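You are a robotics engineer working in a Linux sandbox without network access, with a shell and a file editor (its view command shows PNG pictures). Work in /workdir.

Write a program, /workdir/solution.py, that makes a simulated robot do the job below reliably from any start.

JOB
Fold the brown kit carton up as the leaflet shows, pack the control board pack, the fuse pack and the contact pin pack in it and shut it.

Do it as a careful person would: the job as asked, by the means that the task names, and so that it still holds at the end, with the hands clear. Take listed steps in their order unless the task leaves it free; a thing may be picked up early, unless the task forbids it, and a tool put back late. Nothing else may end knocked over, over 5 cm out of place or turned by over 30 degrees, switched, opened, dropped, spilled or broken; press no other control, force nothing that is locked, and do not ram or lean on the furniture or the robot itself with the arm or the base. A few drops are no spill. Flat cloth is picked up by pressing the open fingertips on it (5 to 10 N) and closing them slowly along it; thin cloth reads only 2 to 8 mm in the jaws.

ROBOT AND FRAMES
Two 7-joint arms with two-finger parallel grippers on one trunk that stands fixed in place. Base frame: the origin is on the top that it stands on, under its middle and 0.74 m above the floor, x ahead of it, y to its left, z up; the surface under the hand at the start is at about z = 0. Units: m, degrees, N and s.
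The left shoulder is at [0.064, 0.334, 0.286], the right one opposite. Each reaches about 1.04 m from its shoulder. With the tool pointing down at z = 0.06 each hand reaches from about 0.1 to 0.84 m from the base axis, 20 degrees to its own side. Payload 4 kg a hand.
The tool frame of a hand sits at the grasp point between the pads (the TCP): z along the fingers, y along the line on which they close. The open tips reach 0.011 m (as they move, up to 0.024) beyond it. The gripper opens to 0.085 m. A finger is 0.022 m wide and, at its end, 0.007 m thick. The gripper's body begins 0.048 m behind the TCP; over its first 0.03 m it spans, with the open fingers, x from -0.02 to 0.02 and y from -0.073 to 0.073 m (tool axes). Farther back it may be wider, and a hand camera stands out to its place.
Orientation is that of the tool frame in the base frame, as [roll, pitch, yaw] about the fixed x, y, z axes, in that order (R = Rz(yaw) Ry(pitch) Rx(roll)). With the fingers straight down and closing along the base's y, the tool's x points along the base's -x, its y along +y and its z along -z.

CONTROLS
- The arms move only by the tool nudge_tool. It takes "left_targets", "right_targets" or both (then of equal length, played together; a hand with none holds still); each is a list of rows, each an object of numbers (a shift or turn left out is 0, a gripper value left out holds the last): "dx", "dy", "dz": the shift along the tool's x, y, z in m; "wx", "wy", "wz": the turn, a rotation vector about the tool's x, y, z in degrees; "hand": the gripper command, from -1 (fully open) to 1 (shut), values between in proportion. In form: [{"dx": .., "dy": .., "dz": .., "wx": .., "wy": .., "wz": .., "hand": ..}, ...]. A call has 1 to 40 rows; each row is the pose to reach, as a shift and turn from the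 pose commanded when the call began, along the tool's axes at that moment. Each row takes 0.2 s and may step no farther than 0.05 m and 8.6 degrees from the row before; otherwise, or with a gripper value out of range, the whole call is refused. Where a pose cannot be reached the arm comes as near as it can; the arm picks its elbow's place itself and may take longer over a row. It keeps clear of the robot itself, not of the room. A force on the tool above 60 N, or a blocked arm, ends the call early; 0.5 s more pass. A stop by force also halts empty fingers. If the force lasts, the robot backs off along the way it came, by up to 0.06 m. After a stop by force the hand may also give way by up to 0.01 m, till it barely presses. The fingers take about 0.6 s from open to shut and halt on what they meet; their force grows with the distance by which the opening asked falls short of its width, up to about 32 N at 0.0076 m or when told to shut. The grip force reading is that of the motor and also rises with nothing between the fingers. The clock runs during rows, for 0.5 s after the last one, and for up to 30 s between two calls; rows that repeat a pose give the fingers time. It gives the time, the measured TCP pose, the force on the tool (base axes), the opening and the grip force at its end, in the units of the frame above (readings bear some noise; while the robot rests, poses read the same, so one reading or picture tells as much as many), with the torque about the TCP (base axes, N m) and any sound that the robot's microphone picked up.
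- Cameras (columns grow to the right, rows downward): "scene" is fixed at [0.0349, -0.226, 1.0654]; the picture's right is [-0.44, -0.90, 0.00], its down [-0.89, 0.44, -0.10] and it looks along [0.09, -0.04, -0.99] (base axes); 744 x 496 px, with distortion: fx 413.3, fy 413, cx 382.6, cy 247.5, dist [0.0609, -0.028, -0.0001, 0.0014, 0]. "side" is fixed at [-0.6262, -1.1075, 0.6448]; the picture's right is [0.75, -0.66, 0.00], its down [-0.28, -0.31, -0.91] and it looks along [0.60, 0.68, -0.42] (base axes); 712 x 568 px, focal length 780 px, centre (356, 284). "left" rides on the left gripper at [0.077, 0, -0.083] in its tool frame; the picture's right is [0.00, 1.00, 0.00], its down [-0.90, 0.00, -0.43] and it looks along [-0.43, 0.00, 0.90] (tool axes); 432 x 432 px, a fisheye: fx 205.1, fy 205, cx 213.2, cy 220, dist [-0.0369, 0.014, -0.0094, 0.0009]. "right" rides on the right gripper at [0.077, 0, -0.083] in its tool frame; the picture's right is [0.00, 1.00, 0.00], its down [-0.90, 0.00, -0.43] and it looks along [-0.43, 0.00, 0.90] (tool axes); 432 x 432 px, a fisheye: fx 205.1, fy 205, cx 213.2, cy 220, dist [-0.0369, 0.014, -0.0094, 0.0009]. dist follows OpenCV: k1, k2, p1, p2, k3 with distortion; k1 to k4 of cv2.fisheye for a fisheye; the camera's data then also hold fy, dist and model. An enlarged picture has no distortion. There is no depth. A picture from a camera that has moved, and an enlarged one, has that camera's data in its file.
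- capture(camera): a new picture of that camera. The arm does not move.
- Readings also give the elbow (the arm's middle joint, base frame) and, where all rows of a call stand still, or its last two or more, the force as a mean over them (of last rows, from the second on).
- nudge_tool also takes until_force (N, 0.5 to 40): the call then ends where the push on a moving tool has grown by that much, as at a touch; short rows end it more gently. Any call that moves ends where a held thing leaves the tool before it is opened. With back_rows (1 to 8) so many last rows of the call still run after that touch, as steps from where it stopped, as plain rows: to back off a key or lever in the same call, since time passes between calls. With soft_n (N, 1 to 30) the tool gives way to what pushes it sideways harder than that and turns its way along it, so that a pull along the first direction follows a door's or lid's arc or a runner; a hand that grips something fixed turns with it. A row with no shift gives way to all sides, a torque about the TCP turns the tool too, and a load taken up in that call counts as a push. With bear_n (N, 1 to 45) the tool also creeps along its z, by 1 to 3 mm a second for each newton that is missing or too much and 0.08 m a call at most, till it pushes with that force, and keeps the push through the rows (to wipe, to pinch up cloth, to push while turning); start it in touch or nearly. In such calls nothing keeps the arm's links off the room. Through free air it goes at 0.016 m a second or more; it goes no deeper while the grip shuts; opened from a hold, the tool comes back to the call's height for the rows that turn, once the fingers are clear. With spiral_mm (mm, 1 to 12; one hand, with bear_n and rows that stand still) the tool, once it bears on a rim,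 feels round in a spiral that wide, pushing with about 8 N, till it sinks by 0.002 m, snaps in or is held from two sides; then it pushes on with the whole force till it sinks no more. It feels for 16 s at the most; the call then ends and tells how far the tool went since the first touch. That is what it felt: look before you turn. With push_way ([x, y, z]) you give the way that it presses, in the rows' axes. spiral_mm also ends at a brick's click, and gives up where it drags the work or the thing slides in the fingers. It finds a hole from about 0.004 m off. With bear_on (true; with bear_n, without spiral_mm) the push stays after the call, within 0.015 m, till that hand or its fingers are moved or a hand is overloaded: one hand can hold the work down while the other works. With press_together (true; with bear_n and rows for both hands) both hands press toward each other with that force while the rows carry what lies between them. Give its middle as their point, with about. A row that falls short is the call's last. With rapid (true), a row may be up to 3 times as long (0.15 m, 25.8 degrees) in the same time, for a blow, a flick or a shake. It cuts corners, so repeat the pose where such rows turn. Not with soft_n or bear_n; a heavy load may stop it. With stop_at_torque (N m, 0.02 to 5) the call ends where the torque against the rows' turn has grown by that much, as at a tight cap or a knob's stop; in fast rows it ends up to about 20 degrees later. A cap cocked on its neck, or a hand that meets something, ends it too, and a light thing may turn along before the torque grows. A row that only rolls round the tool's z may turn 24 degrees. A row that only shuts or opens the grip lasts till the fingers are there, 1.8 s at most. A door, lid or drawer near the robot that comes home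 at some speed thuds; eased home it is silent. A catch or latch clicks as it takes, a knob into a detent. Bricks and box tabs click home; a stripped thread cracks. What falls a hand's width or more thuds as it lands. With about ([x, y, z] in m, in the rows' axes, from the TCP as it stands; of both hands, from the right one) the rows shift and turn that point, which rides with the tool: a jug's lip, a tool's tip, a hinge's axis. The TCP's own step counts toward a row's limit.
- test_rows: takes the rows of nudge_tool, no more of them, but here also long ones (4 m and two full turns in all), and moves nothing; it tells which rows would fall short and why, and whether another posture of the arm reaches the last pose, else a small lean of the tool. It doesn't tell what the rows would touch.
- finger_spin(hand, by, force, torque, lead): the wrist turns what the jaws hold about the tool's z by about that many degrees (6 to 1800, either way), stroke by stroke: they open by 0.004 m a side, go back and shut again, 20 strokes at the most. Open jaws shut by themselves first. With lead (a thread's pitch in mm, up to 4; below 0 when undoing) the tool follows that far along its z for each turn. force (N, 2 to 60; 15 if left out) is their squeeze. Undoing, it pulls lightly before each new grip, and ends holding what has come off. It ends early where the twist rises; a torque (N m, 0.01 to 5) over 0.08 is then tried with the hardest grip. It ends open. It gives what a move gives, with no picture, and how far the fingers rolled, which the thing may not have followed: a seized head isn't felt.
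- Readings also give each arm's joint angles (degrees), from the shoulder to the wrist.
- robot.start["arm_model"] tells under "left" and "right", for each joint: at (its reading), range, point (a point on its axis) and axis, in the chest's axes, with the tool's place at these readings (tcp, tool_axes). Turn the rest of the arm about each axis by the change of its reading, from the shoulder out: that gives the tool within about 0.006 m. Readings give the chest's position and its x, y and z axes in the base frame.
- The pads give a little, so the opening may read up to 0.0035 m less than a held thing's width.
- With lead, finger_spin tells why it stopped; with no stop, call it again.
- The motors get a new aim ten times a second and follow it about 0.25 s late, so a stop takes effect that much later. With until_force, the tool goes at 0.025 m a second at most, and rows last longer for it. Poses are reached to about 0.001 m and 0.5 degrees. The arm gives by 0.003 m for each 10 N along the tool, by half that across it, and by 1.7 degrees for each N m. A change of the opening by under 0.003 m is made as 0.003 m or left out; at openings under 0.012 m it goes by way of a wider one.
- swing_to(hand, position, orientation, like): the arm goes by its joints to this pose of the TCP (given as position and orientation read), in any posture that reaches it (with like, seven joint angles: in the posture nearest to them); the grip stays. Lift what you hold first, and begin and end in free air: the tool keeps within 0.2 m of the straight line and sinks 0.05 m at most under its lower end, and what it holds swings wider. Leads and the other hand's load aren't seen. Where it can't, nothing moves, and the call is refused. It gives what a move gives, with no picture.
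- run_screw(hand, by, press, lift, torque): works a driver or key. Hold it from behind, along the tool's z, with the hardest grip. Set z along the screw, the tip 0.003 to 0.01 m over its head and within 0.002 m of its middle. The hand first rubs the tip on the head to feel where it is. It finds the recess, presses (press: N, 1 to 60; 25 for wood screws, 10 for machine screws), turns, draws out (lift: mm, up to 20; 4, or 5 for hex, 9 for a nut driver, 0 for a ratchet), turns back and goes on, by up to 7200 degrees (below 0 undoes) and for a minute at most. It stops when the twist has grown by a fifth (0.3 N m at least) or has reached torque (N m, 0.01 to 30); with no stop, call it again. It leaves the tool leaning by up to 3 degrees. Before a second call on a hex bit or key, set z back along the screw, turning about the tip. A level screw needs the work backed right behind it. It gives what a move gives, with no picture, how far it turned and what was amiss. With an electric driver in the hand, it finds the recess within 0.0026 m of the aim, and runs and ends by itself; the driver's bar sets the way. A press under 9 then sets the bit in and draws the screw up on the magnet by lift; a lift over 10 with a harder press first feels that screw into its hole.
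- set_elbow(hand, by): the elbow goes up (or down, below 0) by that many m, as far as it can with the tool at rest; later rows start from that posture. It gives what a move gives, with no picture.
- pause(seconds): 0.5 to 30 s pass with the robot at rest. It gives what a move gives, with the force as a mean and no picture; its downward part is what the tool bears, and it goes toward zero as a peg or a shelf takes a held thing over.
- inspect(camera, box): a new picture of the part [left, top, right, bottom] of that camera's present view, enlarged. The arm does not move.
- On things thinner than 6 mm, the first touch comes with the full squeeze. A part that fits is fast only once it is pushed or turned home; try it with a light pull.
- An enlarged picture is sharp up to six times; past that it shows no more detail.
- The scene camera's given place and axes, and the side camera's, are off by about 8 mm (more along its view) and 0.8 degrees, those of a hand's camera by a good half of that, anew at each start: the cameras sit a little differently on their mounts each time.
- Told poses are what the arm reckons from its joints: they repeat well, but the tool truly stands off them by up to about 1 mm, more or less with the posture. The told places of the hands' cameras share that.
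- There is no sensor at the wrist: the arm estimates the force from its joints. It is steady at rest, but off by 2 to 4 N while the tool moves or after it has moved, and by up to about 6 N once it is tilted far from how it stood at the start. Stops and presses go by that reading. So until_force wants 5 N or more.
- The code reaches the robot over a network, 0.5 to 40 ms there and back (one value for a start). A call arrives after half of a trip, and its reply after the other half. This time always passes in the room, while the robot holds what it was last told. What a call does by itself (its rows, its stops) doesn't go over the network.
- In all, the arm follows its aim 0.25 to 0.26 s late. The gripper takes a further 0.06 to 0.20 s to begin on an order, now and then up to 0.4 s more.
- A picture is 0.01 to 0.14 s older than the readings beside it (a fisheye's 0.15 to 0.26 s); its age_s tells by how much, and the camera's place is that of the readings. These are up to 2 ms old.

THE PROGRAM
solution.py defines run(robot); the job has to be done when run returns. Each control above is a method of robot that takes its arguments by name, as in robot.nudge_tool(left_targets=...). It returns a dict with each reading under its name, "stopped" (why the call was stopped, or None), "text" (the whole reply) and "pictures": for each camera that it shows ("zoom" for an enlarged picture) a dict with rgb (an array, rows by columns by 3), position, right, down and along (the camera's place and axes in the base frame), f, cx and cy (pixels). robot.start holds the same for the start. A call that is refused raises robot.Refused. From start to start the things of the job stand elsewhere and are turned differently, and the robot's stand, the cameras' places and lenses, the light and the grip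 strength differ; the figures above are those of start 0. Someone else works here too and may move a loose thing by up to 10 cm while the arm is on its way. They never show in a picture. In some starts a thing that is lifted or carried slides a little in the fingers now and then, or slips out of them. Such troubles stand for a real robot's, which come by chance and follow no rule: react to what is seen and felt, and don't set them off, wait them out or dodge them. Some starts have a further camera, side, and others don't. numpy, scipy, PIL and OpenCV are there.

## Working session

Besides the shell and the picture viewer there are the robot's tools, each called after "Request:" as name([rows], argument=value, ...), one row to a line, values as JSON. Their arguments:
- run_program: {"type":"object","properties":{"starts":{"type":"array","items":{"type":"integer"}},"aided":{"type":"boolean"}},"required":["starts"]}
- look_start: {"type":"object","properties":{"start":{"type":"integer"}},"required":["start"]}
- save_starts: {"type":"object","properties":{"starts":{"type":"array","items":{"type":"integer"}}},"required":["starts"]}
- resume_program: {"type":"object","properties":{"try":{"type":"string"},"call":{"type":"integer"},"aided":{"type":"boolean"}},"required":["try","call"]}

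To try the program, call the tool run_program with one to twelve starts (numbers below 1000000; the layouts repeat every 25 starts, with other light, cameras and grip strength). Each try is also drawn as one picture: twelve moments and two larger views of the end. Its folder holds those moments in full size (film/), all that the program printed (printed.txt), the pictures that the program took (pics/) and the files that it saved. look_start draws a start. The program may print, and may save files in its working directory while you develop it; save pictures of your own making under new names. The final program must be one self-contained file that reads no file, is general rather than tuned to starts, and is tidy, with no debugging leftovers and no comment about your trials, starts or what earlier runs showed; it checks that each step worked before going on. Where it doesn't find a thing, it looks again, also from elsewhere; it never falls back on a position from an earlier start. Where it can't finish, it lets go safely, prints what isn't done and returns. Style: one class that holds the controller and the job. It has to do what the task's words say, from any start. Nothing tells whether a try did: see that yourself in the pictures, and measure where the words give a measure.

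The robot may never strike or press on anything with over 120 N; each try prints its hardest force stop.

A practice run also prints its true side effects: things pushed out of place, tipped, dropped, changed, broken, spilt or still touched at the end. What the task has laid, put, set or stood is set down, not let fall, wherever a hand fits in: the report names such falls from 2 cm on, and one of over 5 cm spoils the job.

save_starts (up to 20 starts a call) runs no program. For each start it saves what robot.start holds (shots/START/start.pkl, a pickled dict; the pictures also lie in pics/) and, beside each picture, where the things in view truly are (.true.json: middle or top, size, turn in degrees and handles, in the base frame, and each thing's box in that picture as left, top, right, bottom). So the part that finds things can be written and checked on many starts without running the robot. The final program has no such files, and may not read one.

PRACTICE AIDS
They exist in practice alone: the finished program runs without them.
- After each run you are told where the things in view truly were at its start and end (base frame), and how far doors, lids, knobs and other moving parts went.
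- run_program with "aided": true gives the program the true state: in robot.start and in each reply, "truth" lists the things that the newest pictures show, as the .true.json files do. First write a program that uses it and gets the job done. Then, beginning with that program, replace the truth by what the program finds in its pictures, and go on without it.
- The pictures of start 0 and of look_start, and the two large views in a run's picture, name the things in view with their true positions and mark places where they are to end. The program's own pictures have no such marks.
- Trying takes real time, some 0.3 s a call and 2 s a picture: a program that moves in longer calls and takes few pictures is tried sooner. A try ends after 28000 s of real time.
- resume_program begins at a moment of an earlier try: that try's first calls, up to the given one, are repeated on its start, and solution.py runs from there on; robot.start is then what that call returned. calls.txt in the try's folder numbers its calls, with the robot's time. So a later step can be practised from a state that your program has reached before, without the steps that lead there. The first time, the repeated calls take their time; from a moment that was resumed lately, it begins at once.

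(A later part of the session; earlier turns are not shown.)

```bash
cd /workdir/dev; cat p3_job.py
```

```text
    # ------------------------------------------------------------------ the carton's frame

    def at(self, u, v, height=CARD / 2):
        return apply(self.carton, (u, v, height - CARD / 2))

    @property
    def across(self):
        return self.carton[:3, 0]

    @property
    def lengthwise(self):
        return self.carton[:3, 1]

    def crease(self, name, offset=0.0):
        """A point of a panel's crease, the way outward and the way up from it when unfolded."""
        panel = PANELS[name]
        pose = self.carton @ panel_pose(panel.parent, self.angles)
        return apply(pose, panel.crease + offset * np.abs(np.cross(panel.way, UP))), pose[:3, :3] @ panel.way, pose[:3, 2]

    def closings(self):
        return self.across, -self.across, self.lengthwise, -self.lengthwise

    def slanted(self, axes, degrees):
        """These tool axes with the wrist leaning across the carton, to its far side."""
        return turn(np.cross(UP, self.across), degrees) @ axes

    # ------------------------------------------------------------------ pinning the carton down

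    def pins(self, *spots):
        """Shut fingertips bear on the flat card at one of these spots (u, v, cost), if the table is under it."""
        moves, spots = [], [spot for spot in spots if self.inland[cells(self.at(*spot[:2]))] > 0.02]
        leans = [np.zeros(3)] + [size * turn(UP, bearing) @ self.across for size in (16, 30) for bearing in range(0, 360, 45)]
        for closing, lean in product(self.closings(), leans):
            axes = tool_axes(closing, lean)
            for (u, v, cost), hand in product(spots, HANDS):
                down = tip_at(self.at(u, v, CARD) - tip_corner(axes, -UP), axes)
                moves.append(Move(hand, [moved(down, 0.085 * UP), down], cost + (np.linalg.norm(lean) / 45) ** 2, (u, v, 0.014)))
        return moves

    def rim_pins(self, places):
        """The fingertips, leaning outward, bear on the outer edge of the rim and leave the opening free."""
        moves, out = [], -self.lengthwise
        for u, hand, closing, lean, slant in product(places, HANDS, self.closings()[:2], (28, 36), (0, 14, 26)):
            axes = self.slanted(tool_axes(closing, lean * out), slant)
            down = self.corner_at(self.at(u, -0.072, 0.0555 + FINGER_THICK * abs(axes[2, 1])), axes)
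            moves.append(Move(hand, [moved(down, 0.05 * UP), down], (slant / 25) ** 2 - lean / 50, (u, -0.078, 0.008)))
        return moves

    def corner_at(self, point, axes):
        """Shut fingertips that lean out over the front wall, with the middle of their upper edge at this point."""
        edge = max((FINGER_WIDTH / 2 * axes[:, 0], FINGER_THICK * axes[:, 1]), key=lambda half: abs(unit(half) @ self.lengthwise))
        return tip_at(point - edge * np.sign(edge @ self.lengthwise), axes)

    def pin(self, move):
        """Feels for the card, then bears on it by aiming so much below it."""
        hand, down, depth = move.hand, self.corrected(move.steps[-1]), move.tag[2]
        self.play({hand: [moved(down, 0.016 * UP)]}, 0.025)
        self.pinning = (hand, move.tag)
        met = self.play({hand: [moved(down, -0.006 * UP)]}, 0.005, until_force=32)
        early = self.lag(hand)[2] - 0.006
        if not (met and abs(early) < 0.0045 and self.play({hand: [moved(down, (early - depth) * UP)]}, 0.005)
                and self.lag(hand)[2] > depth / 2):
            self.unpin()
            raise Stuck("a fingertip did not come down on the card")

    def unpin(self):
        if self.pinning:
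            hand, self.pinning = self.pinning[0], None
            self.rise(hand)

    def rise(self, hand, height=0.09):
        now = self.aim[hand]
        self.play({hand: [moved(now, max(0.015, height - tip_of(now)[2]) * UP)]}, 0.025)

    def pair(self, fold, without=()):
        """The best way for both arms to make a fold: (cost, the working arm's plan, the pinning arm's plan).

        There is no plan for the pinning arm if it can stay as it is.
        """
        best = (np.inf, None, None)
        for work in fold.works(fold.name) if self.mount_gap(apply(self.carton, self.swept(fold))) > 0 else ():
            self.update_obstacles((*without, *work.moving))
            plans = [plan for plan in self.plans(work.moves) if plan.cost < best[0] - 0.5]
            self.update_obstacles(without)
            if plans and self.pinning and any(self.pinning[1] == pin.tag for pin in work.pins):
                holder = self.balls_now(self.pinning[0])
                cost, plan = self.best_beside(plans, OTHER[self.pinning[0]], [holder], best[0])
                if plan and self.clearance(holder, 0.005, work.by_rim) > 0:
                    best = (cost, plan, None)
            if plans and best[0] > plans[0].cost + 1:
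                hands = {OTHER[plan.move.hand] for plan in plans}
                fresh = self.best_pair(plans, self.plans([pin for pin in work.pins if pin.hand in hands], 0.005, work.by_rim))
                best = fresh if fresh[0] < best[0] - 0.5 else best
        self.update_obstacles()
        return best

    def stage(self, plan, pin):
        """Pins the carton and brings the other hand to the start of its move. Tells whether all is ready for it."""
        self.planned = self.carton
        if pin:
            self.unpin()
            self.take_up(pin, plan)
            self.track()
            if apart(self.carton, self.planned) > 0.015:
                return False
            self.pin(pin.move)
        elif not self.travel(plan.move.hand, plan.joints[0], plan.move.steps[0].width):
            return False
        self.track()
        return bool(self.pinning) and apart(self.carton, self.planned) < 0.015

    def corrected(self, step):
        """A planned step, moved along with what the carton has moved since."""
        return Step(self.carton @ np.linalg.inv(self.planned) @ step.pose, step.width)

    def perform(self, hand, strokes, shift=0.0):
        for stroke in strokes:
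            self.do(hand, Stroke(*stroke), shift)

    def do(self, hand, stroke, shift=0.0):
        if not self.play({hand: [moved(self.corrected(step), shift) for step in stroke.steps]}, stroke.pace):
            raise Stuck("a hand was stopped on its way")
        if stroke.hold:
            self.note(self.robot.pause(seconds=stroke.hold))

    # ------------------------------------------------------------------ folding a panel that lies flat

    def nose_at(self, point, out, axes):
        """The shut fingertips with their lower front edge at this point, facing against `out`."""
        corner = tip_corner(axes, -out - UP)
        return tip_at(point - corner - UP * (tip_corner(axes, -UP)[2] - corner[2]), axes)

    def lift_grips(self, out):
        """Ways to hold the shut fingers against a cut edge, with what each costs."""
        along = np.cross(out, UP)
        for sign, lean in product((1, -1), (4, 14, 24)):
            yield tool_axes(sign * along, -lean * out), lean / 40
            yield tool_axes(sign * out, -lean * out), lean / 40 + 3
            for slant in (-10, 10):
                yield tool_axes(sign * out, slant * along - lean * out), lean / 40 + 4

    def lift_strokes(self, crease, out, length, axes, gap=0.009):
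        """The fingertips bear on a panel's cut edge and lift it a little by friction; then they bear on it anew."""
        def nose(radius, degrees):
            return self.nose_at(crease + turn(np.cross(out, UP), degrees) @ (radius * out - 0.002 * UP), out, axes)

        down, touch = nose(length + gap, 0), nose(length - 0.008, 0)
        short = [nose(length - 0.009, a) for a in np.linspace(5, 31, 6)]
        return [([moved(down, 0.09 * UP), moved(down, 0.012 * UP)], 0.025), ([down, touch], 0.005), (short, 0.006, 3),
                ([moved(short[-1], 0.024 * out), moved(down, 0.008 * UP), down, nose(length - 0.005, 0)], 0.008)]

    def lift(self, name, move):
        """Plays a move that begins with lift strokes. A flat panel's edge is found by feel, and must come along."""
        hand, (approach, touch, short, again, *rest) = move.hand, move.tag
        out = self.carton[:3, :3] @ PANELS[name].way
        self.perform(hand, [approach])
        if self.angles.get(name, 0) > 12:
            return self.perform(hand, [(again.steps[2:], again.pace), *rest])
        self.perform(hand, [(touch.steps[:1], 0.005)], -0.0025 * UP)
        ground = self.lag(hand)[2] - 0.003 if self.lag(hand)[2] > 0.001 else 0.0
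        for wanted, height in ((0.0055, 0), (0.006, 0.0013), (0.0065, -0.0005), (0.005, 0.002), (0.0075, 0.0005)):
            shift = (ground + height) * UP
            self.perform(hand, [touch], shift)
            for _ in range(3):
                missing = wanted - self.lag(hand) @ out
                if abs(missing) < 0.001:
                    break
                shift = shift - 1.2 * missing * out
                self.perform(hand, [(touch.steps[-1:], 0.005)], shift)
            self.perform(hand, [short], shift)
            if self.lag(hand) @ out > 0.0025:
                return self.perform(hand, [again, *rest], shift)
            self.perform(hand, [(again.steps[:2], 0.02)], shift)
        self.rise(hand)
        raise Stuck("the edge of a panel does not come up")

    def flat_work(self, name, length, angle, offset, spots):
        """Shut fingers carry a panel past upright and hold it there, so that it springs back to where it is wanted."""
        moves = []
        crease, out, up = self.crease(name, offset)
        points = [crease + turn(np.cross(out, up), a) @ ((length - 0.009) * out - CARD / 2 * up)
                  for a in np.linspace(6, angle, int(angle / 6))]
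        for axes, cost in self.lift_grips(out):
            arc = [self.nose_at(point, out, axes) for point in points]
            back = arc[:int(len(arc) * 0.45):-2]
            strokes = self.lift_strokes(crease, out, length, axes) + [(arc, 0.008, 6), (back + [moved(back[-1], 0.06 * UP)], 0.02)]
            moves += [move_of(hand, strokes, 5 * abs(offset) + cost) for hand in HANDS]
        return Work(moves, self.pins(*spots), [other for other in PANELS if name in (other, PANELS[other].parent)])

    def side_works(self, name):
        sign = PANELS[name].way[0]
        return (self.flat_work(name, 0.048, 162, v, [(-sign * 0.02, v, 0), (-sign * 0.06, v, 0)]) for v in (0, -0.045, 0.045))

    def wing_works(self, name):
        u = -PANELS[name].way[0] * 0.05
        return [self.flat_work(name, 0.040, 155, 0, [(u, 0.21, 0), (u, 0.18, 1), (u, 0.24, 1)])]

    def flap_works(self, name):
        return (self.flat_work(name, 0.0394, 102, u, [(u, 0.05, 0), (u, 0.15, 0), (u, 0, 0.3)]) for u in (0, -0.04, 0.04))

    # ------------------------------------------------------------------ the ears

    def ear_works(self, name):
        """Shut fingers sweep an ear round its upright crease, well past square, with their knuckles above the walls."""
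        moves = []
        crease, out, up = self.crease(name)
        inward, side = unit(up * (1, 1, 0)), self.crease(PANELS[name].parent)[0]
        hinge = side + out * (out @ (crease - side)) - 0.0012 * inward
        leans = [np.zeros(3), 12 * inward, 12 * out, 22 * inward, 14 * (inward - out), 14 * (inward + out)]
        for closing, lean in product(self.closings(), leans):
            if abs(closing @ inward) > 0.7 and lean @ inward < 10:      # the fingers' backs would push the side wall over
                continue
            axes = tool_axes(closing, lean)
            knuckle = 0.02 * abs(axes[2, 1]) + 0.012 * abs(axes[2, 0]) + 0.041 * (1 + axes[2, 2])

            def against(degrees, height):
                fold = turn(np.cross(out, inward), degrees)
                push, height = fold @ inward, height + knuckle
                overhang = max(0.0, push @ axes[:, 2] / axes[2, 2]) * (0.046 - height)
                return tip_at(hinge + height * UP + 0.042 * fold @ out - (CARD / 2 + overhang) * push - tip_corner(axes, push) * (1, 1, 0), axes)

            arc = [against(*pair) for pair in np.linspace((-56, 0.02), (145, 0.012), 21)]
            back = [against(*pair) for pair in np.linspace((130, 0.011), (70, 0.006), 5)]
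            strokes = [([moved(arc[0], 0.08 * UP), arc[0]], 0.025), (arc, 0.015, 5), (back + [moved(back[-1], 0.08 * UP)], 0.02)]
            moves += [move_of(hand, strokes, (np.linalg.norm(lean) / 16) ** 2) for hand in HANDS]
        return [Work(moves, self.pins(*((u, v, 0) for u in (-0.03, 0.03) for v in (-0.045, 0.045)), (0, 0.1, 0.2), (0, -0.1, 0.2)))]

    # ------------------------------------------------------------------ the front wall

    def front_pins(self):
        """A pin on the floor keeps the blank from buckling up."""
        return self.pins((0, 0, 0), (0, 0.045, 0.2), (0, 0.09, 1.5), (0, 0.15, 2))

    def inner_wall(self, wall, roll):
        """With the front wall and the roll at these angles: the inner wall's outer face at its crease,
        the way along it and the way out of it."""
        rim = np.interp(roll, (0, 20, 110, 180), (0, 10, 20, 65))
        pose = self.carton @ panel_pose("inner", {"front": wall, "rim": rim, "inner": roll - rim})
        return apply(pose, PANELS["inner"].crease - CARD / 2 * UP), -pose[:3, 1], -pose[:3, 2]

    def bend_works(self, _):
        """Shut fingers bend the inner wall's own crease. They bear toward it all the way, which spares the rim's."""
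        moves, out = [], -self.lengthwise
        for hand, (axes, cost) in product(HANDS, self.lift_grips(out)):
            arc = []
            for roll in np.linspace(14, 120, 21):
                crease, along, normal = self.inner_wall(0, roll)
                below = np.interp(roll, (45, 100, 135), (0.008, 0.014, 0.018))
                arc.append(self.nose_at(crease + 0.04 * along + below * (axes[:, 2] if normal @ axes[:, 2] > 0 else -along), out, axes))
            back = arc[-2:8:-2]
            moves.append(move_of(hand, self.lift_strokes(self.at(0, -0.128), out, 0.0482, axes)
                                 + [(arc, 0.008, 2), (back + [moved(back[-1], 0.01 * out + 0.05 * UP)], 0.015)], cost))
        return [Work(moves, self.front_pins(), FRONT)]

    def pinch_works(self, _):
        """One open finger stands the inner wall up. Then the hand grips it, presses its crease on the table and bends it on."""
        moves, out, crease = [], -self.lengthwise, self.at(0, -0.131)
        for hand, sign, slant in product(HANDS, (1, -1), (0, -12, 12)):
            axes = tool_axes(sign * out, slant * self.across)

            def behind(degrees):
                return tip_at(crease + turn(np.cross(out, UP), degrees) @ (0.046 * out) - 0.028 * out - 0.011 * UP, axes, 0.06)

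            def gripping(degrees, reach, width=0.0):
                fold = turn(np.cross(out, UP), degrees - 90)
                return tip_at(crease + fold @ (reach * UP), fold @ axes, width)

            start = moved(behind(24), 0.008 * out)
            moves.append(move_of(hand, [
< truncated lines 270-511 >
...in grid if self.inland[cells(pose[:3, 3])] > 0.055 and room(pose) > 0.012
                 and self.mount_gap(apply(pose, swept)) > 0.008
                 and all(room(between) > least for between in poses_between(self.carton, pose, 6)[1:-1])]
        poses += [self.carton] * bool(self.mount_gap(apply(self.carton, swept)) > 0)
        return poses, np.array([cost(pose) for pose in poses])

    def station_for(self, fold):
        """The handiest pose in which the arms can make the fold, once the packs are out of the way."""
        here, pinning, best = self.carton, self.pinning, (np.inf, None)
        poses, costs = self.stations(fold)
        places, self.pinning = np.reshape(poses, (-1, 4, 4))[:, :2, 3], None
        for tried in range(min(50, len(poses))):
            k = costs.argmin()
            self.carton, costs[k] = poses[k], np.inf
            costs += 1.5 * np.exp(-(((places - places[k]) / (0.02, 0.06)) ** 2).sum(1))
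            best = min(best, (self.pair(fold, tuple(self.packs))[0], self.carton), key=lambda pair: pair[0])
            if best[0] < FAIR + tried / 6:
                break
        self.carton, self.pinning = here, pinning
        self.update_obstacles()
        if best[1] is None:
            raise Stuck("there is no place where both hands reach the carton")
        return best[1]

    def slide_to(self, goal):
        """Sets the packs that are in the way aside, and slides the carton to the goal."""
        for _ in range(5):
            swept = np.concatenate([self.carton_points(pose) for pose in poses_between(self.carton, goal, 8)])
            for name in list(self.packs):
                if cKDTree(swept[:, :2]).query(self.pack_points(name)[:, :2])[0].min() < 0.05:
                    self.set_aside(name, swept)
            if apart(self.carton, goal) < 0.008:
                return
            self.drag(goal)

    def make_room(self, fold):
        """Brings the carton to where the arms can make the fold, unless it lies there. Gives the two arms' plans."""
        cost, plan, pin = self.pair(fold)
        for limit in (FAIR + 1, FAIR + 8, np.inf):
            if cost < limit:
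                break
            self.slide_to(self.station_for(fold))
            cost, plan, pin = self.pair(fold)
        if plan is None:
            raise Stuck("the two hands cannot both reach the carton")
        return plan, pin

    # ------------------------------------------------------------------ the packs

    def grasp_moves(self, name, poses, grips, spare):
        """A hand comes down round a pack that lies at one of the poses (pose, cost).

        A grip is (hand, the pack's axis to close along, its sign, lean).
        """
        moves = []
        for (pose, cost), grip in product(poses, grips):
            hand, axis, sign, lean = grip
            closing = sign * pose[:3, axis]
            axes = tool_axes(closing, lean * np.cross(closing, UP))
            width = PACKS[name].size[axis]
            tip = pose[:3, 3] + (0.004 + FINGER_WIDTH / 2 * abs(axes[2, 0])) * UP + 0.004 * axes[:, 2] * (1, 1, 0)
            down = Step(tip_at(tip, axes, width).pose, min(WIDE, width + spare))
            moves.append(Move(hand, [moved(down, 0.1 * UP), moved(down, 0.05 * UP), down], cost + (lean / 25) ** 2, (grip, pose)))
        return moves

    def take_moves(self, name, grips):
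        return self.grasp_moves(name, [(self.packs[name], 0)], grips, 0.007 if self.in_carton(self.packs[name]) else 0.022)

    def put_plans(self, name, poses, grips):
        poses = [(shifted(pose, 0, 0, half), cost) for pose, cost in poses for half in (0, 180)]
        return self.plans(self.grasp_moves(name, poses, grips, 0.007), slack=0.012)

    def carry_plans(self, name, poses, axes):
        """The best way for one hand to take a pack up and to set it down at one of the poses; None if there is none."""
        self.update_obstacles(without=(name,))
        takes = self.plans(self.take_moves(name, product(HANDS, axes, (1, -1), (0, -16, 16, -32, 32, -44, 44))), slack=0.008)
        takes = {plan.move.tag[0]: plan for plan in takes[::-1]}
        pairs = [(takes[put.move.tag[0]], put) for put in self.put_plans(name, poses, list(takes))]
        self.update_obstacles()
        return min(pairs, default=None, key=lambda pair: pair[0].cost + pair[1].cost + 0.1 * abs(pair[0].joints[0, 6] - pair[1].joints[0, 6]))

    def pick(self, name, take):
        """Takes a pack up. Tells whether it lay where it had been seen and is in the fingers."""
        grip, seen = take.move.tag
        hand, width = grip[0], PACKS[name].size[grip[1]]
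        self.unpin()
        self.make_way(take)
        self.take_up(take)
        if not self.find_pack(name, self.look(hand)) or apart(self.packs[name], seen, 0.05) > 0.012:
            return False
        above, _, down = self.take_moves(name, [grip])[0].steps
        self.play({hand: [above, moved(down, 0.028 * UP)]}, 0.03)
        if self.play({hand: [down]}, 0.008, until_force=12):
            self.grip(hand, width - 0.009)
            if abs(self.measured(hand).width - width + 0.001) < 0.004:
                self.carrying = hand
                del self.packs[name]
                self.update_obstacles()
            else:
                self.grip(hand, down.width)
        self.play({hand: [Step(above.pose, self.aim[hand].width)]}, 0.02)
        return self.holds()

    def holds(self):
        """Tells whether a pack is still in the fingers."""
        if self.carrying and self.measured(self.carrying).width < self.aim[self.carrying].width + 0.003:
            self.carrying = None
        return bool(self.carrying)

    def hover(self, put):
        """Carries the pack to above its place. Tells whether it is still held."""
        self.make_way(put)
        self.take_up(put._replace(move=put.move._replace(steps=[self.aim[put.move.hand]])))
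        return self.holds()

    def set_down(self, hand, down, leeway=0.06):
        """Lowers the pack till it stands and lets it go, unless it meets something more than `leeway` too early."""
        shut = self.aim[hand].width
        self.play({hand: [Step(moved(down, 0.06 * UP).pose, shut)]}, 0.02)
        self.play({hand: [Step(moved(down, -0.002 * UP).pose, shut)]}, 0.005, until_force=10)
        if (self.measured(hand).pose - down.pose)[2, 3] < leeway:
            self.carrying = None
            self.grip(hand, down.width)
        self.rise(hand, 0.11)

    def set_aside(self, name, swept):
        """Carries a pack to a bare place near by, outside the area in which the carton is moved and worked on."""
        axes = [axis for axis in (0, 1) if PACKS[name].size[axis] < WIDE - 0.015]
        for _ in range(4):
            across, along = MAP[..., 0], MAP[..., 1] * np.sign(self.lengthwise[1])
            unused = ~((across > 0.03) & (across < 0.43) & (along > -0.38) & (along < 0.32))
            unused[cells(np.concatenate([swept, *(self.pack_points(other) for other in self.packs if other != name)]))] = False
            room = np.minimum(np.minimum(self.open, self.inland) + 0.015, distance_in(unused))[::6, ::6]
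            spots = MAP[::6, ::6][room > 0.065]
            to_arm = np.min([np.linalg.norm(spots[:, :2] - arm["points"][0, :2], axis=1) for arm in self.arms.values()], axis=0)
            costs = (2 * np.linalg.norm(spots - self.packs[name][:3, 3], axis=1) + 40 * np.clip(0.09 - room[room > 0.065], 0, None)
                     + 30 * np.clip(0.26 - to_arm, 0, None) + 20 * np.clip(np.abs(spots[:, 0] - 0.22) - 0.13, 0, None)
                     + 20 * np.clip(0.4 - np.abs(spots[:, 1]), 0, None) + 1.2 * (spots @ self.lengthwise > 0))
            batches = np.array_split(np.argsort(costs), 1 + len(costs) // 12)
            plans = next(filter(None, (self.carry_plans(name, [(on_table(*spots[k, :2], yaw), costs[k]) for k in batch for yaw in (0, 90)], axes)
                                       for batch in batches)), None)
            if not plans:
                raise Stuck(f"no hand can set the {name} aside")
            take, put = plans
            if self.pick(name, take) and self.hover(put):
                self.set_down(put.move.hand, put.move.steps[-1])
                self.packs[name] = put.move.tag[1]
                if self.find_pack(name, self.look(put.move.hand)):
                    return self.update_obstacles()
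            self.seek_pack(name)
        raise Stuck(f"the {name} cannot be set aside")

    def place_of(self, name):
        pack = PACKS[name]
        length = self.across if pack.across else self.lengthwise
        return frame(np.column_stack([length, np.cross(UP, length), UP]), self.at(*pack.place, CARD))

    def places_for(self, name):
        """A pack's place, and others close by that may leave the fingers more room; with what each costs."""
        return [(shifted(self.place_of(name), x, y, 0), 600 * abs(x + y)) for x, y in ((0, 0), (0.004, 0), (-0.004, 0), (0, 0.003), (0, -0.003))]

    def carry_in(self, name):
        """Carries a pack to its place in the carton. Tells whether it was set down and is seen there."""
        plans = self.carry_plans(name, self.places_for(name), [0 if PACKS[name].across else 1])
        if not plans:
            if apart(self.packs[name], self.place_of(name), 0.03) > 0.012:
                self.set_aside(name, self.carton_points())
            return False
        (take, put), hand, self.planned = plans, plans[0].move.hand, self.carton
        if not self.pick(name, take):
            return False
        while put and self.hover(put):
            self.track()
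            if apart(self.carton, self.planned) < 0.015:
                self.set_down(hand, self.corrected(put.move.steps[-1]), 0.014)
                if not self.holds():
                    self.packs[name] = self.place_of(name)
                    return self.find_pack(name, self.look(hand))
                break
            put, self.planned = next(iter(self.put_plans(name, self.places_for(name), [take.move.tag[0]])), None), self.carton
        if self.holds() and self.hover(take):
            self.set_down(hand, take.move.steps[-1])
        return False

    def pack(self, name):
        """Packs a pack, and sets it right if it has landed too far from its place."""
        if name not in self.packs:
            self.seek_pack(name)
        for allowed in (0.006, 0.006, 0.008, 0.01, 0.012, 0.012, 0.012):
            if not self.carry_in(name):
                self.seek_pack(name)
            if apart(self.packs[name], self.place_of(name), 0.03) < allowed:
                self.packed[name] = np.linalg.inv(self.carton) @ self.packs.pop(name)
                return self.update_obstacles()
        raise Stuck(f"the {name} does not get to its place")

    # ------------------------------------------------------------------ the job

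    def folds(self):
        """The folds in their order; the last one shuts the carton."""
        def plain(_, move):
            self.perform(move.hand, move.tag)

        sides = [Fold(f"{end} side", self.side_works, self.lift, {f"{end} side": 89, f"{end} front ear": -32, f"{end} back ear": -32}, 78)
                 for end in ("far", "near")]
        ears = [Fold(f"{end} {which} ear", self.ear_works, plain, {f"{end} {which} ear": 85}, 55)
                for end, which in product(("far", "near"), ("front", "back"))]
        return [*sides, *ears,
                Fold("inner", self.bend_works, self.lift, {"inner": 42, "rim": 6}, 24),
                Fold("inner", self.pinch_works, plain, {"inner": 63, "rim": 4}, 45),
                Fold("front", self.front_works, self.lift, {"front": 45}, 25),
                Fold("rim", self.roll_works, self.roll, {"front": 90, "rim": 85, "inner": 95, "far side": 89, "near side": 89,
                                                         "far front ear": 90, "near front ear": 90}, 0),
                Fold("flap", self.flap_works, self.lift, {"flap": 50}, 30),
                *(Fold(f"{end} wing", self.wing_works, self.lift, {f"{end} wing": 88}, 76) for end in ("near", "far")),
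                Fold("back", self.lid_works, plain, {"back": 37, "lid": -4}, 25),
                Fold("lid", self.shut_works, self.shut, {"lid": 91, "back": 88, "flap": 91}, 80)]

    def make(self, fold):
        """Makes a fold and looks at it; makes it again if it has not taken, or if the carton slid away under the hand."""
        trouble, may_slide = "the carton does not stay in its place", fold.name in (*FRONT, *LID[:2])
        for _ in range(6):
            plan, pin = self.make_room(fold)
            before, finished = self.angles, False
            try:
                if not self.stage(plan, pin):
                    self.unpin()
                    continue
                staged = self.carton
                fold.play(fold.name, plan.move)
                self.angles, finished, trouble = {**self.angles, **fold.after}, True, f"the {fold.name} does not stay folded"
            except Stuck as reason:
                trouble = str(reason)
                if self.aim[plan.move.hand].width < plan.move.steps[0].width:
                    self.grip(plan.move.hand, 0.025)
                self.hands_off()
            self.track(folded=[name for name, angle in fold.after.items() if name in (fold.name, "lid") or abs(angle - before[name]) > 12])
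            if finished and self.angles[fold.name] >= fold.least and self.angles["lid"] > -15:
                if may_slide or apart(self.carton, staged) < 0.008:
                    return
                may_slide = True
                self.unpin()
        raise Stuck(trouble)

    def hands_off(self):
        """Sets down what is carried, and takes both hands up off the work."""
        if self.holds():
            now = self.measured(self.carrying)
            self.set_down(self.carrying, moved(Step(now.pose, now.width + 0.012), (0.004 - tip_of(now)[2]) * UP), np.inf)
        rise = max(0.015, 0.1 - min(tip_of(self.aim[hand])[2] for hand in HANDS))
        if not self.play({hand: [moved(self.aim[hand], rise * UP)] for hand in HANDS}):
            for hand in HANDS:
                self.rise(hand)
        self.pinning = None

    def run(self):
        *folds, shutting = self.folds()
        steps = [("finding the carton", self.survey), ("laying the blank out", lambda: self.slide_to(self.station_for(folds[0])))]
        steps += [(f"folding the {fold.name}", partial(self.make, fold)) for fold in folds]
        steps += [("making room to shut the carton", partial(self.make_room, shutting))]
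        steps += [(f"packing the {name}", partial(self.pack, name)) for name in PACKS]
        steps += [("shutting the carton", partial(self.make, shutting))]
        try:
            while steps:
                steps[0][1]()
                steps.pop(0)
        except (Stuck, self.robot.Refused) as reason:
            print(f"Stopped, since {reason}. Not done: {', '.join(dict(steps))}.")
        self.hands_off()
```

```bash
cd /workdir/dev; sed -n 268,400p p3_job.py
```

```text
            start = moved(behind(24), 0.008 * out)
            moves.append(move_of(hand, [
                ([moved(start, 0.07 * UP), start], 0.025), ([behind(a) for a in np.linspace(24, 84, 9)], 0.008),
                ([gripping(90, 0.028, 0.012)], 0.007), ([gripping(90, 0.028)], 0.01), ([gripping(90, 0.021), gripping(117, 0.014)], 0.003),
                ([gripping(117, 0.004)], 0.0006, 1), ([gripping(98, 0.02), gripping(80, 0.022)], 0.005), ([gripping(80, 0.022, 0.04)], 0.01),
                ([gripping(80, 0.09, 0.04)], 0.02)], (slant / 12) ** 2))
        return [Work(moves, self.front_pins(), FRONT)]

    def front_works(self, _):
        """Shut fingers lift the front wall by the corner that the bent inner wall makes, and stand it up against the ears."""
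        moves = []
        crease, out, up = self.crease("front")
        points = [crease + turn(np.cross(out, up), a) @ (np.interp(a, (30, 80), (0.047, 0.038)) * out - CARD / 2 * up)
                  for a in np.linspace(6, 90, 15)]
        for hand, (axes, cost) in product(HANDS, self.lift_grips(out)):
            arc = [self.nose_at(point, out, axes) for point in points]
            back = arc[:5:-2]
            moves.append(move_of(hand, self.lift_strokes(crease, out, 0.056, axes, 0.045) + [
                (arc, 0.008, 5), (back + [moved(back[-1], 0.02 * out), moved(back[-1], 0.02 * out + 0.07 * UP)], 0.02)], cost))
        return [Work(moves, self.front_pins(), FRONT)]

    def roll_works(self, _):
        """The back of the shut fingers rolls the inner wall over the ears; then their knuckle bears on the rim
        while their tips push the wall home, so that its tabs drop into the slots."""
        moves, out = [], -self.lengthwise
        path = [(40, 45), (51, 60), (58, 68), (65, 76), (72, 84), (77, 92), (81, 100), (84, 108), (86, 116), (88, 124),
                (89, 132), (90, 140), (90, 148), (90, 156), (90, 164), (90, 172)]
        for hand, sign, slant in product(HANDS, (1, -1), (0, -10, 10)):
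            def leaning(degrees):
                return turn(np.cross(out, UP), degrees) @ tool_axes(sign * out, slant * self.across)

            def tips(*places):
                return [tip_at(self.at(0, v, height), leaning(lean)) for lean, v, height in places]

            arc, axes = [], leaning(4)
            for wall, roll in path:
                crease, along, normal = self.inner_wall(wall, roll)
                back = 0.004 * (normal + axes[:, 2]) + 0.0075 * np.clip(normal @ axes[:, 1] / 0.4, -1, 1) * axes[:, 1]
                arc.append(tip_at(crease + np.interp(roll, (100, 172), (0.03, 0.036)) * along + back, axes))
            moves.append(move_of(hand, [
                ([moved(arc[0], 0.04 * UP), arc[0]], 0.025), (arc[:7], 0.008), (arc[7:], 0.005),
                (tips((4, -0.060, 0.015), (4, -0.065, 0.014), (4, -0.065, 0.001), (8, -0.068, 0.001), (8, -0.068, -0.004)), 0.003),
                (tips((8, -0.068, 0), (14, -0.074, 0)), 0.002), (tips((14, -0.074, -0.01)), 0.003),
                (tips((8, -0.062, 0.008), (8, -0.05, 0.022), (4, -0.05, 0.062), (0, -0.069, 0.062)), 0.02),
                (tips((0, -0.069, 0.035)), 0.005), (tips((0, -0.069, 0.1)), 0.02)], (slant / 12) ** 2))
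        return [Work(moves, self.front_pins(), FRONT)]

    def roll(self, _, move):
        hand, (*rolling, slide, press, clear, seat, away) = move.hand, move.tag
        self.sounds.clear()
        self.perform(hand, rolling)
        for deeper in (0, 0.002, 0.004):
            if not self.sounds:
                self.perform(hand, [slide, press], -deeper * self.lengthwise)
        if self.sounds:
            return self.perform(hand, [clear, seat, away])
        self.perform(hand, [clear, away])
        raise Stuck("the tabs of the front wall do not click into their slots")

    # ------------------------------------------------------------------ the back wall and the lid

    def lid_works(self, _):
        """A hand pinches a wing and swings back wall and lid up in one piece, leaning away from the flap as it goes."""
        moves, out, path = [], self.lengthwise, np.linspace((self.angles["back"], self.angles["lid"]), (94, 0), 16)
        flaps = [apply(self.carton @ panel_pose("flap", {**self.angles, "back": back, "lid": lid}), SURFACES["flap"]) for back, lid in path]
        for side, hand, sign, first, last in product((1, -1), HANDS, (1, -1), (20, 0, -20), (-48, -60)):
            def holding(back, lid, width=0.0):
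                axes = tool_axes(sign * self.across, np.interp(back, (0, 95), (first, last)) * out)
                pose = self.carton @ panel_pose("lid", {"back": back, "lid": lid})
                return tip_at(apply(pose, (side * 0.086, 0.182, 0.026)) + 0.012 * axes[:, 2], axes, width)

            down, arc, free = holding(*path[0], 0.03), [holding(*pair) for pair in path], holding(84, 0, 0.02)
            if min(hand_gap([step], flap) for step, flap in zip(arc[::3], flaps[::3])) > 0.007:
                moves.append(move_of(hand, [
                    ([moved(down, 0.07 * UP), down], 0.025), (arc[:1], 0.01), (arc[1:], 0.015, 5), ([holding(84, 0)], 0.02),
                    ([free], 0.01), ([moved(free, -0.05 * free.pose[:3, 2])], 0.025)], 1.5 - (first + 48) / 50 - (last + 48) / 40))
        return [Work(moves, self.pins(*((u, v, 0) for u in (-0.05, 0, 0.05) for v in (-0.04, -0.015))), LID),
                Work(moves, self.rim_pins((0, -0.045, 0.045)), LID, True)]

    def shut_work(self, u):
        """One open finger carries the lid over, drawing it forward, which keeps the back wall up.
        Then the hand slides back till its other finger stands behind the back wall, and presses the lid home."""
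        moves, out, now = [], self.lengthwise, (self.angles["back"], self.angles["lid"])

        def on_lid(back, lid, reach):
            pose = self.carton @ panel_pose("lid", {"back": back, "lid": lid})
            return apply(pose, PANELS["lid"].crease + (u, reach, -CARD / 2)), pose[:3, 2]

        for hand, sign, slant in product(HANDS, (1, -1), (0, 13, 24)):
            def leaning(degrees):
                return self.slanted(tool_axes(sign * out, degrees * out), slant)

            def pressing(lid, reach, lean, back=90):
                point, push = on_lid(back, lid, reach)
                return tip_at(point - open_tip(leaning(lean), -out, push), leaning(lean), WIDE)

            def caging(lid, lean, gap=0.0):
                step, along = pressing(lid, 0.08, lean), on_lid(90, lid, 1)[0] - on_lid(90, lid, 0)[0]
                rear = tip_of(step) + WIDE / 2 * sign * step.pose[:3, 1] - self.at(0, 0.0785 + gap)
                return moved(step, -along * (rear @ out) / (along @ out))

            axes = leaning(19)
            if sum(now) < 75:
                over = [tip_at(on_lid(back, lid, 0.1446)[0] + below * axes[:, 2] + (WIDE / 2 + 0.0115) * sign * axes[:, 1], axes, WIDE)
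                        for back, lid, below in np.linspace((now[0] - 10, now[1], 0.034), (84, 8, 0.026), 7)]
                over = [moved(step, max(0.0, 0.024 - tip_of(step)[2]) * UP) for step in over]
                over += [pressing(lid, 0.115, 19) for lid in (15, 25, 35, 45, 53, 60, 65)]
            else:
                back, lid = np.minimum(now, (85, 50))
                places = [*np.linspace((lid, 0.006, 19, back - 8), (lid, 0.012, 19, 90), 4), *np.linspace((lid, 0.03, 19, 90), (65, 0.115, 19, 90), 7)]
                over = [pressing(*place) for place in places]
            start = moved(over[0], 0.02 * out)
            moves.append(move_of(hand, [
                ([moved(start, 0.06 * UP), start], 0.025), (over, 0.012),
                ([caging(65, 19, 0.009), caging(65, 31, 0.009), caging(64, 31)], 0.006),
                ([caging(68, 29), caging(73, 27), caging(78, 24)], 0.004), ([moved(caging(83, 22), -0.003 * out)], 0.003),
                ([moved(step, -0.005 * out) for step in (caging(87, 19), caging(91.5, 17))], 0.004, 4),
                ([moved(caging(86, 17), height * UP) for height in (0, 0.08)], 0.008)], (slant / 20) ** 2 + 8 * abs(u)))
        return Work(moves, self.rim_pins((u,)), LID, True)

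    def shut_works(self, _):
        return (self.shut_work(u) for u in (0.03, 0, 0.045))

    def tuck_steps(self, u, pinning, farther):
        """The pinning hand leaves the rim, folds the flap in with the edge of its fingertips, goes down with it
        and draws back. It goes a little farther than the flap, since both hands give."""
        lean = np.degrees(np.arctan2(pinning[:, 2] @ self.lengthwise, -pinning[2, 2]))
        axes = turn(np.cross(UP, self.lengthwise), lean - 13) @ pinning

        def on_flap(lid, flap, reach, beyond):
            pose = self.carton @ panel_pose("flap", {"back": 90, "lid": lid, "flap": flap})
            return self.corner_at(apply(pose, PANELS["flap"].crease + (u, reach, -CARD / 2)) + beyond * self.lengthwise, axes)
```

```bash
cd /workdir/dev; sed -n 400,515p p3_job.py
```

```text
        arc = [on_flap(*place) for place in np.linspace((64, self.angles["flap"] - 8, 0.033, 0), (64, 102, 0.025, farther), 10)]
        down = [on_flap(lid, 102, reach, farther) for lid, reach in ((68, 0.024), (73, 0.023), (78, 0.021))]
        return ([self.corner_at(self.at(u, -0.082, 0.058), pinning), self.corner_at(self.at(u, -0.108, 0.075), pinning)],
                [self.corner_at(self.at(u, -0.102, 0.118), axes), moved(arc[0], -0.008 * axes[:, 2])], arc, down,
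                [moved(down[-1], -0.02 * self.lengthwise + 0.004 * UP), moved(down[-1], -0.05 * self.lengthwise + 0.05 * UP)])

    def shut(self, _, move):
        """Once the carton is free, the finger behind it pushes it on a little, and so is sure to hold the back wall up.
        If the lid resists, it is let up again and the flap is folded in farther."""
        hand, (approach, over, cage, lower, enter, press, away) = move.hand, move.tag
        other, (u, _, _) = self.pinning
        self.perform(hand, [approach, over, cage])
        self.pinning, pinning = None, self.aim[other].pose[:3, :3]
        self.play({other: self.tuck_steps(u, pinning, 0)[0]}, 0.015)
        for farther in (0.005, 0.008, 0.011):
            self.carton = shifted(self.carton, *(-0.005 * self.lengthwise[:2]), 0)
            _, reach, fold, follow, back = self.tuck_steps(u, pinning, farther)
            self.perform(hand, [(cage.steps[-1:], 0.004)])
            if (self.play({other: reach}, 0.015) and self.play({other: fold}, 0.004)
                    and self.play({hand: [self.corrected(step) for step in lower.steps], other: follow}, 0.004)
                    and self.play({other: back}, 0.01) and self.lag(hand)[2] < 0.003):
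                self.perform(hand, [enter])
                if self.lag(hand)[2] < 0.004:
                    return self.perform(hand, [press, away])
        raise Stuck("the flap does not go in behind the front wall")

    # ------------------------------------------------------------------ making room

    def drag_moves(self, goal):
        """The open fingertips bear on a flat panel and take the carton along to the goal.

        They can turn it only while it slides, so on a short way they rub it to and fro.
        """
        rubs = int((0.012 * abs(turn_between(self.carton, goal)) - np.linalg.norm((goal - self.carton)[:2, 3])) / 0.036 + 0.8)
        poses = poses_between(self.carton, goal, max(5, 2 * rubs + 1))
        if rubs > 0:
            poses = [shifted(pose, *(0.018 * np.sin(k * np.pi / 2) * pose[:2, 1]), 0) for k, pose in enumerate(poses)]
        spots = [(0, 0.03, self.across, 0.1), (0, -0.03, self.across, 0.2)]
        if self.angles["back"] < 5:
            spots += [(0, 0.1, self.across, 0), (0, 0.2, self.lengthwise, 0.3)]
            spots += [(u, 0.02, self.lengthwise, 0.3) for u in (-0.04, 0.04)]
            spots += [(0, v, self.across, 0.3) for v in (0.17, 0.22) if self.angles["near wing"] < 5]
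        moves, card = [], self.carton_points()
        for (u, v, way, cost), sign, lean in product(spots, (1, -1), (0, -14, 14, -28, 28)):
            axes = tool_axes(sign * way, lean * np.cross(way, UP))
            down = np.linalg.inv(self.carton) @ tip_at(self.at(u, v, CARD + FINGER_WIDTH / 2 * abs(axes[2, 0])), axes, WIDE).pose
            path = [Step(pose @ down, WIDE) for pose in poses]
            if (self.inland[cells([apply(step.pose, (0, y, 0)) for step in path for y in (-0.046, 0.046)])].min() > 0.005
                    and hand_gap([moved(path[0], height * UP) for height in (0, 0.025, 0.05)], card[card[:, 2] > 0.01]) > 0.006):
                moves += [Move(hand, [moved(path[0], 0.08 * UP), *path, moved(path[-1], 0.08 * UP)], cost + (lean / 25) ** 2, goal) for hand in HANDS]
        return moves

    def drag(self, goal):
        """One pull toward the goal, or as much of the way as a hand can follow. The card lags behind the fingers."""
        self.unpin()
        self.planned, parts = self.carton, [toward(self.carton, goal, share) for share in (1.15, 0.75, 0.4)]
        self.update_obstacles(without=(*PANELS, *self.packed))
        plan = next((plans[0] for part in parts if (plans := self.plans(self.drag_moves(part), slack=0.005))), None)
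        self.update_obstacles()
        if not plan:
            raise Stuck("no hand can draw the carton to where there is room")
        self.make_way(plan)
        self.take_up(plan)
        self.track()
        if apart(self.carton, self.planned) > 0.012:
            return
        hand, (_, *path, _) = plan.move.hand, plan.move.steps
        self.play({hand: [moved(path[0], 0.008 * UP)]}, 0.025)
        sink = 0.003
        for _ in range(3):
            self.play({hand: [moved(path[0], -sink * UP)]}, 0.004)
            missing = 0.003 - self.lag(hand)[2]
            if abs(missing) < 0.0008:
                break
            sink += missing
        self.play({hand: [moved(step, -sink * UP) for step in path]}, 0.008)
        self.play({hand: [tip_at(tip_of(path[-1]) + height * UP, path[-1].pose[:3, :3], width)
                          for height, width in ((0.008, WIDE), (0.012, 0.055), (0.08, 0.055))]}, 0.015)
        self.carton = toward(self.carton, plan.move.tag, 0.8)
        self.track()

    def swept(self, fold):
        """Points of the carton, in its own frame, at several moments of a fold."""
        return np.concatenate([self.carton_points(np.eye(4), angles={
            **self.angles, **{name: (1 - k) * self.angles[name] + k * angle for name, angle in fold.after.items()}}) for k in (0, 0.4, 0.7, 1)])

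    def mount_gap(self, points):
        """How far those of the points that are off the table keep from the robot's fixed parts."""
        points, mounts = points[(points[:, 2] > 0.02) & (points[:, 0] < 0.15)], self.mounts[self.mounts[:, 2] < 0.2]
        return (np.linalg.norm(points[:, None] - mounts[:, :3], axis=-1) - mounts[:, 3]).min(initial=1)

    def stations(self, fold):
        """The poses that leave room for the fold, and to which the carton can be slid without touching a thing
        that has to stay; and how unhandy each is."""
        side, shape, swept = np.sign(self.lengthwise[1]), self.carton_points(np.eye(4))[::2], self.swept(fold)
        things = np.concatenate([self.leaflet[self.leaflet[:, 2] < 0.05], self.clutter, [(9, 9, 9)]])
        things, mounts = cKDTree(things[:, :2]), self.mounts[self.mounts[:, 2] < 0.03]

        def room(pose):
            points = apply(pose, shape)
            return min(things.query(points[:, :2], distance_upper_bound=0.03)[0].min(), self.mount_gap(points) + 0.01)

        def cost(pose):
            into_mounts = (mounts[:, 3] - np.linalg.norm(apply(pose, shape)[:, None, :2] - mounts[:, :2], axis=-1)).max()
            return (30 * abs(pose[0, 3] - 0.24) + 8 * abs(side * pose[1, 3] + 0.075) + 4 * abs(pose[1, 0])
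                    + 20 * max(0.0, into_mounts) + 5 * apart(pose, self.carton) - 0.5 * (pose is self.carton))

        grid = [frame(turn(UP, yaw) @ np.diag([1, side, 1]), (x, side * y, CARD / 2))
                for x, y, yaw in product(np.arange(0.09, 0.29, 0.015), np.arange(-0.195, 0.17, 0.04), (0, -12, 12))]
        least = min(0.007, room(self.carton) - 0.002)
        poses = [pose for pose in grid if self.inland[cells(pose[:3, 3])] > 0.055 and room(pose) > 0.012
                 and self.mount_gap(apply(pose, swept)) > 0.008
                 and all(room(between) > least for between in poses_between(self.carton, pose, 6)[1:-1])]
        poses += [self.carton] * bool(self.mount_gap(apply(self.carton, swept)) > 0)
        return poses, np.array([cost(pose) for pose in poses])
```

```bash
cd /workdir/dev; for i in 0 1 2 3; do echo "== v$i"; grep -E "^-----|Stopped|END" /tmp/v$i.txt | cut -c1-130; done
```

```text
== v0
----- 8
Stopped, since there is no place where both hands reach the carton. Not done: folding the far front ear, folding the far back ear,
#88 t130 c8 END
----- 10
Stopped, since there is no place where both hands reach the carton. Not done: folding the far front ear, folding the far back ear,
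#54 t81 c5 END
----- 11
Stopped, since there is no place where both hands reach the carton. Not done: folding the far front ear, folding the far back ear,
#94 t138 c9 END
----- 19
#442 t643 c53 END
----- 20
Stopped, since there is no place where both hands reach the carton. Not done: folding the far front ear, folding the far back ear,
#92 t136 c9 END
----- 22
Stopped, since there is no place where both hands reach the carton. Not done: folding the far front ear, folding the far back ear,
#91 t134 c8 END
----- 2
#432 t639 c65 END
== v1
----- 8
Stopped, since there is no place where both hands reach the carton. Not done: folding the far front ear, folding the far back ear,
#85 t131 c11 END
----- 10
Stopped, since there is no place where both hands reach the carton. Not done: folding the far front ear, folding the far back ear,
#48 t75 c8 END
----- 11
Stopped, since there is no place where both hands reach the carton. Not done: folding the far front ear, folding the far back ear,
#92 t139 c13 END
----- 19
#392 t581 c49 END
----- 20
Stopped, since there is no place where both hands reach the carton. Not done: folding the far front ear, folding the far back ear,
#90 t136 c7 END
----- 22
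Stopped, since there is no place where both hands reach the carton. Not done: folding the far front ear, folding the far back ear,
#87 t134 c12 END
----- 2
#370 t556 c42 END
== v2
----- 8
Stopped, since an arm finds no free way to its work. Not done: folding the near side, folding the near front ear, folding the near
#112 t160 c37 END
----- 10
Stopped, since there is no place where both hands reach the carton. Not done: folding the far front ear, folding the far back ear,
#27 t41 c3 END
----- 11
Stopped, since there is no place where both hands reach the carton. Not done: folding the near front ear, folding the near back ea
#146 t216 c16 END
----- 19
#445 t645 c66 END
----- 20
Stopped, since there is no place where both hands reach the carton. Not done: folding the near side, folding the near front ear, f
#100 t147 c28 END
----- 22
Stopped, since there is no place where both hands reach the carton. Not done: folding the near front ear, folding the near back ea
#134 t204 c21 END
----- 2
#412 t598 c61 END
== v3
----- 8
Stopped, since there is no place where both hands reach the carton. Not done: folding the near front ear, folding the near back ea
#135 t207 c19 END
----- 10
Stopped, since there is no place where both hands reach the carton. Not done: folding the near side, folding the near front ear, f
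#105 t158 c22 END
----- 11
Stopped, since there is no place where both hands reach the carton. Not done: folding the near front ear, folding the near back ea
#140 t209 c26 END
----- 19
#389 t580 c52 END
----- 20
Stopped, since there is no place where both hands reach the carton. Not done: folding the near front ear, folding the near back ea
#145 t211 c25 END
----- 22
Stopped, since there is no place where both hands reach the carton. Not done: folding the near front ear, folding the near back ea
#139 t212 c27 END
----- 2
#407 t605 c64 END
```

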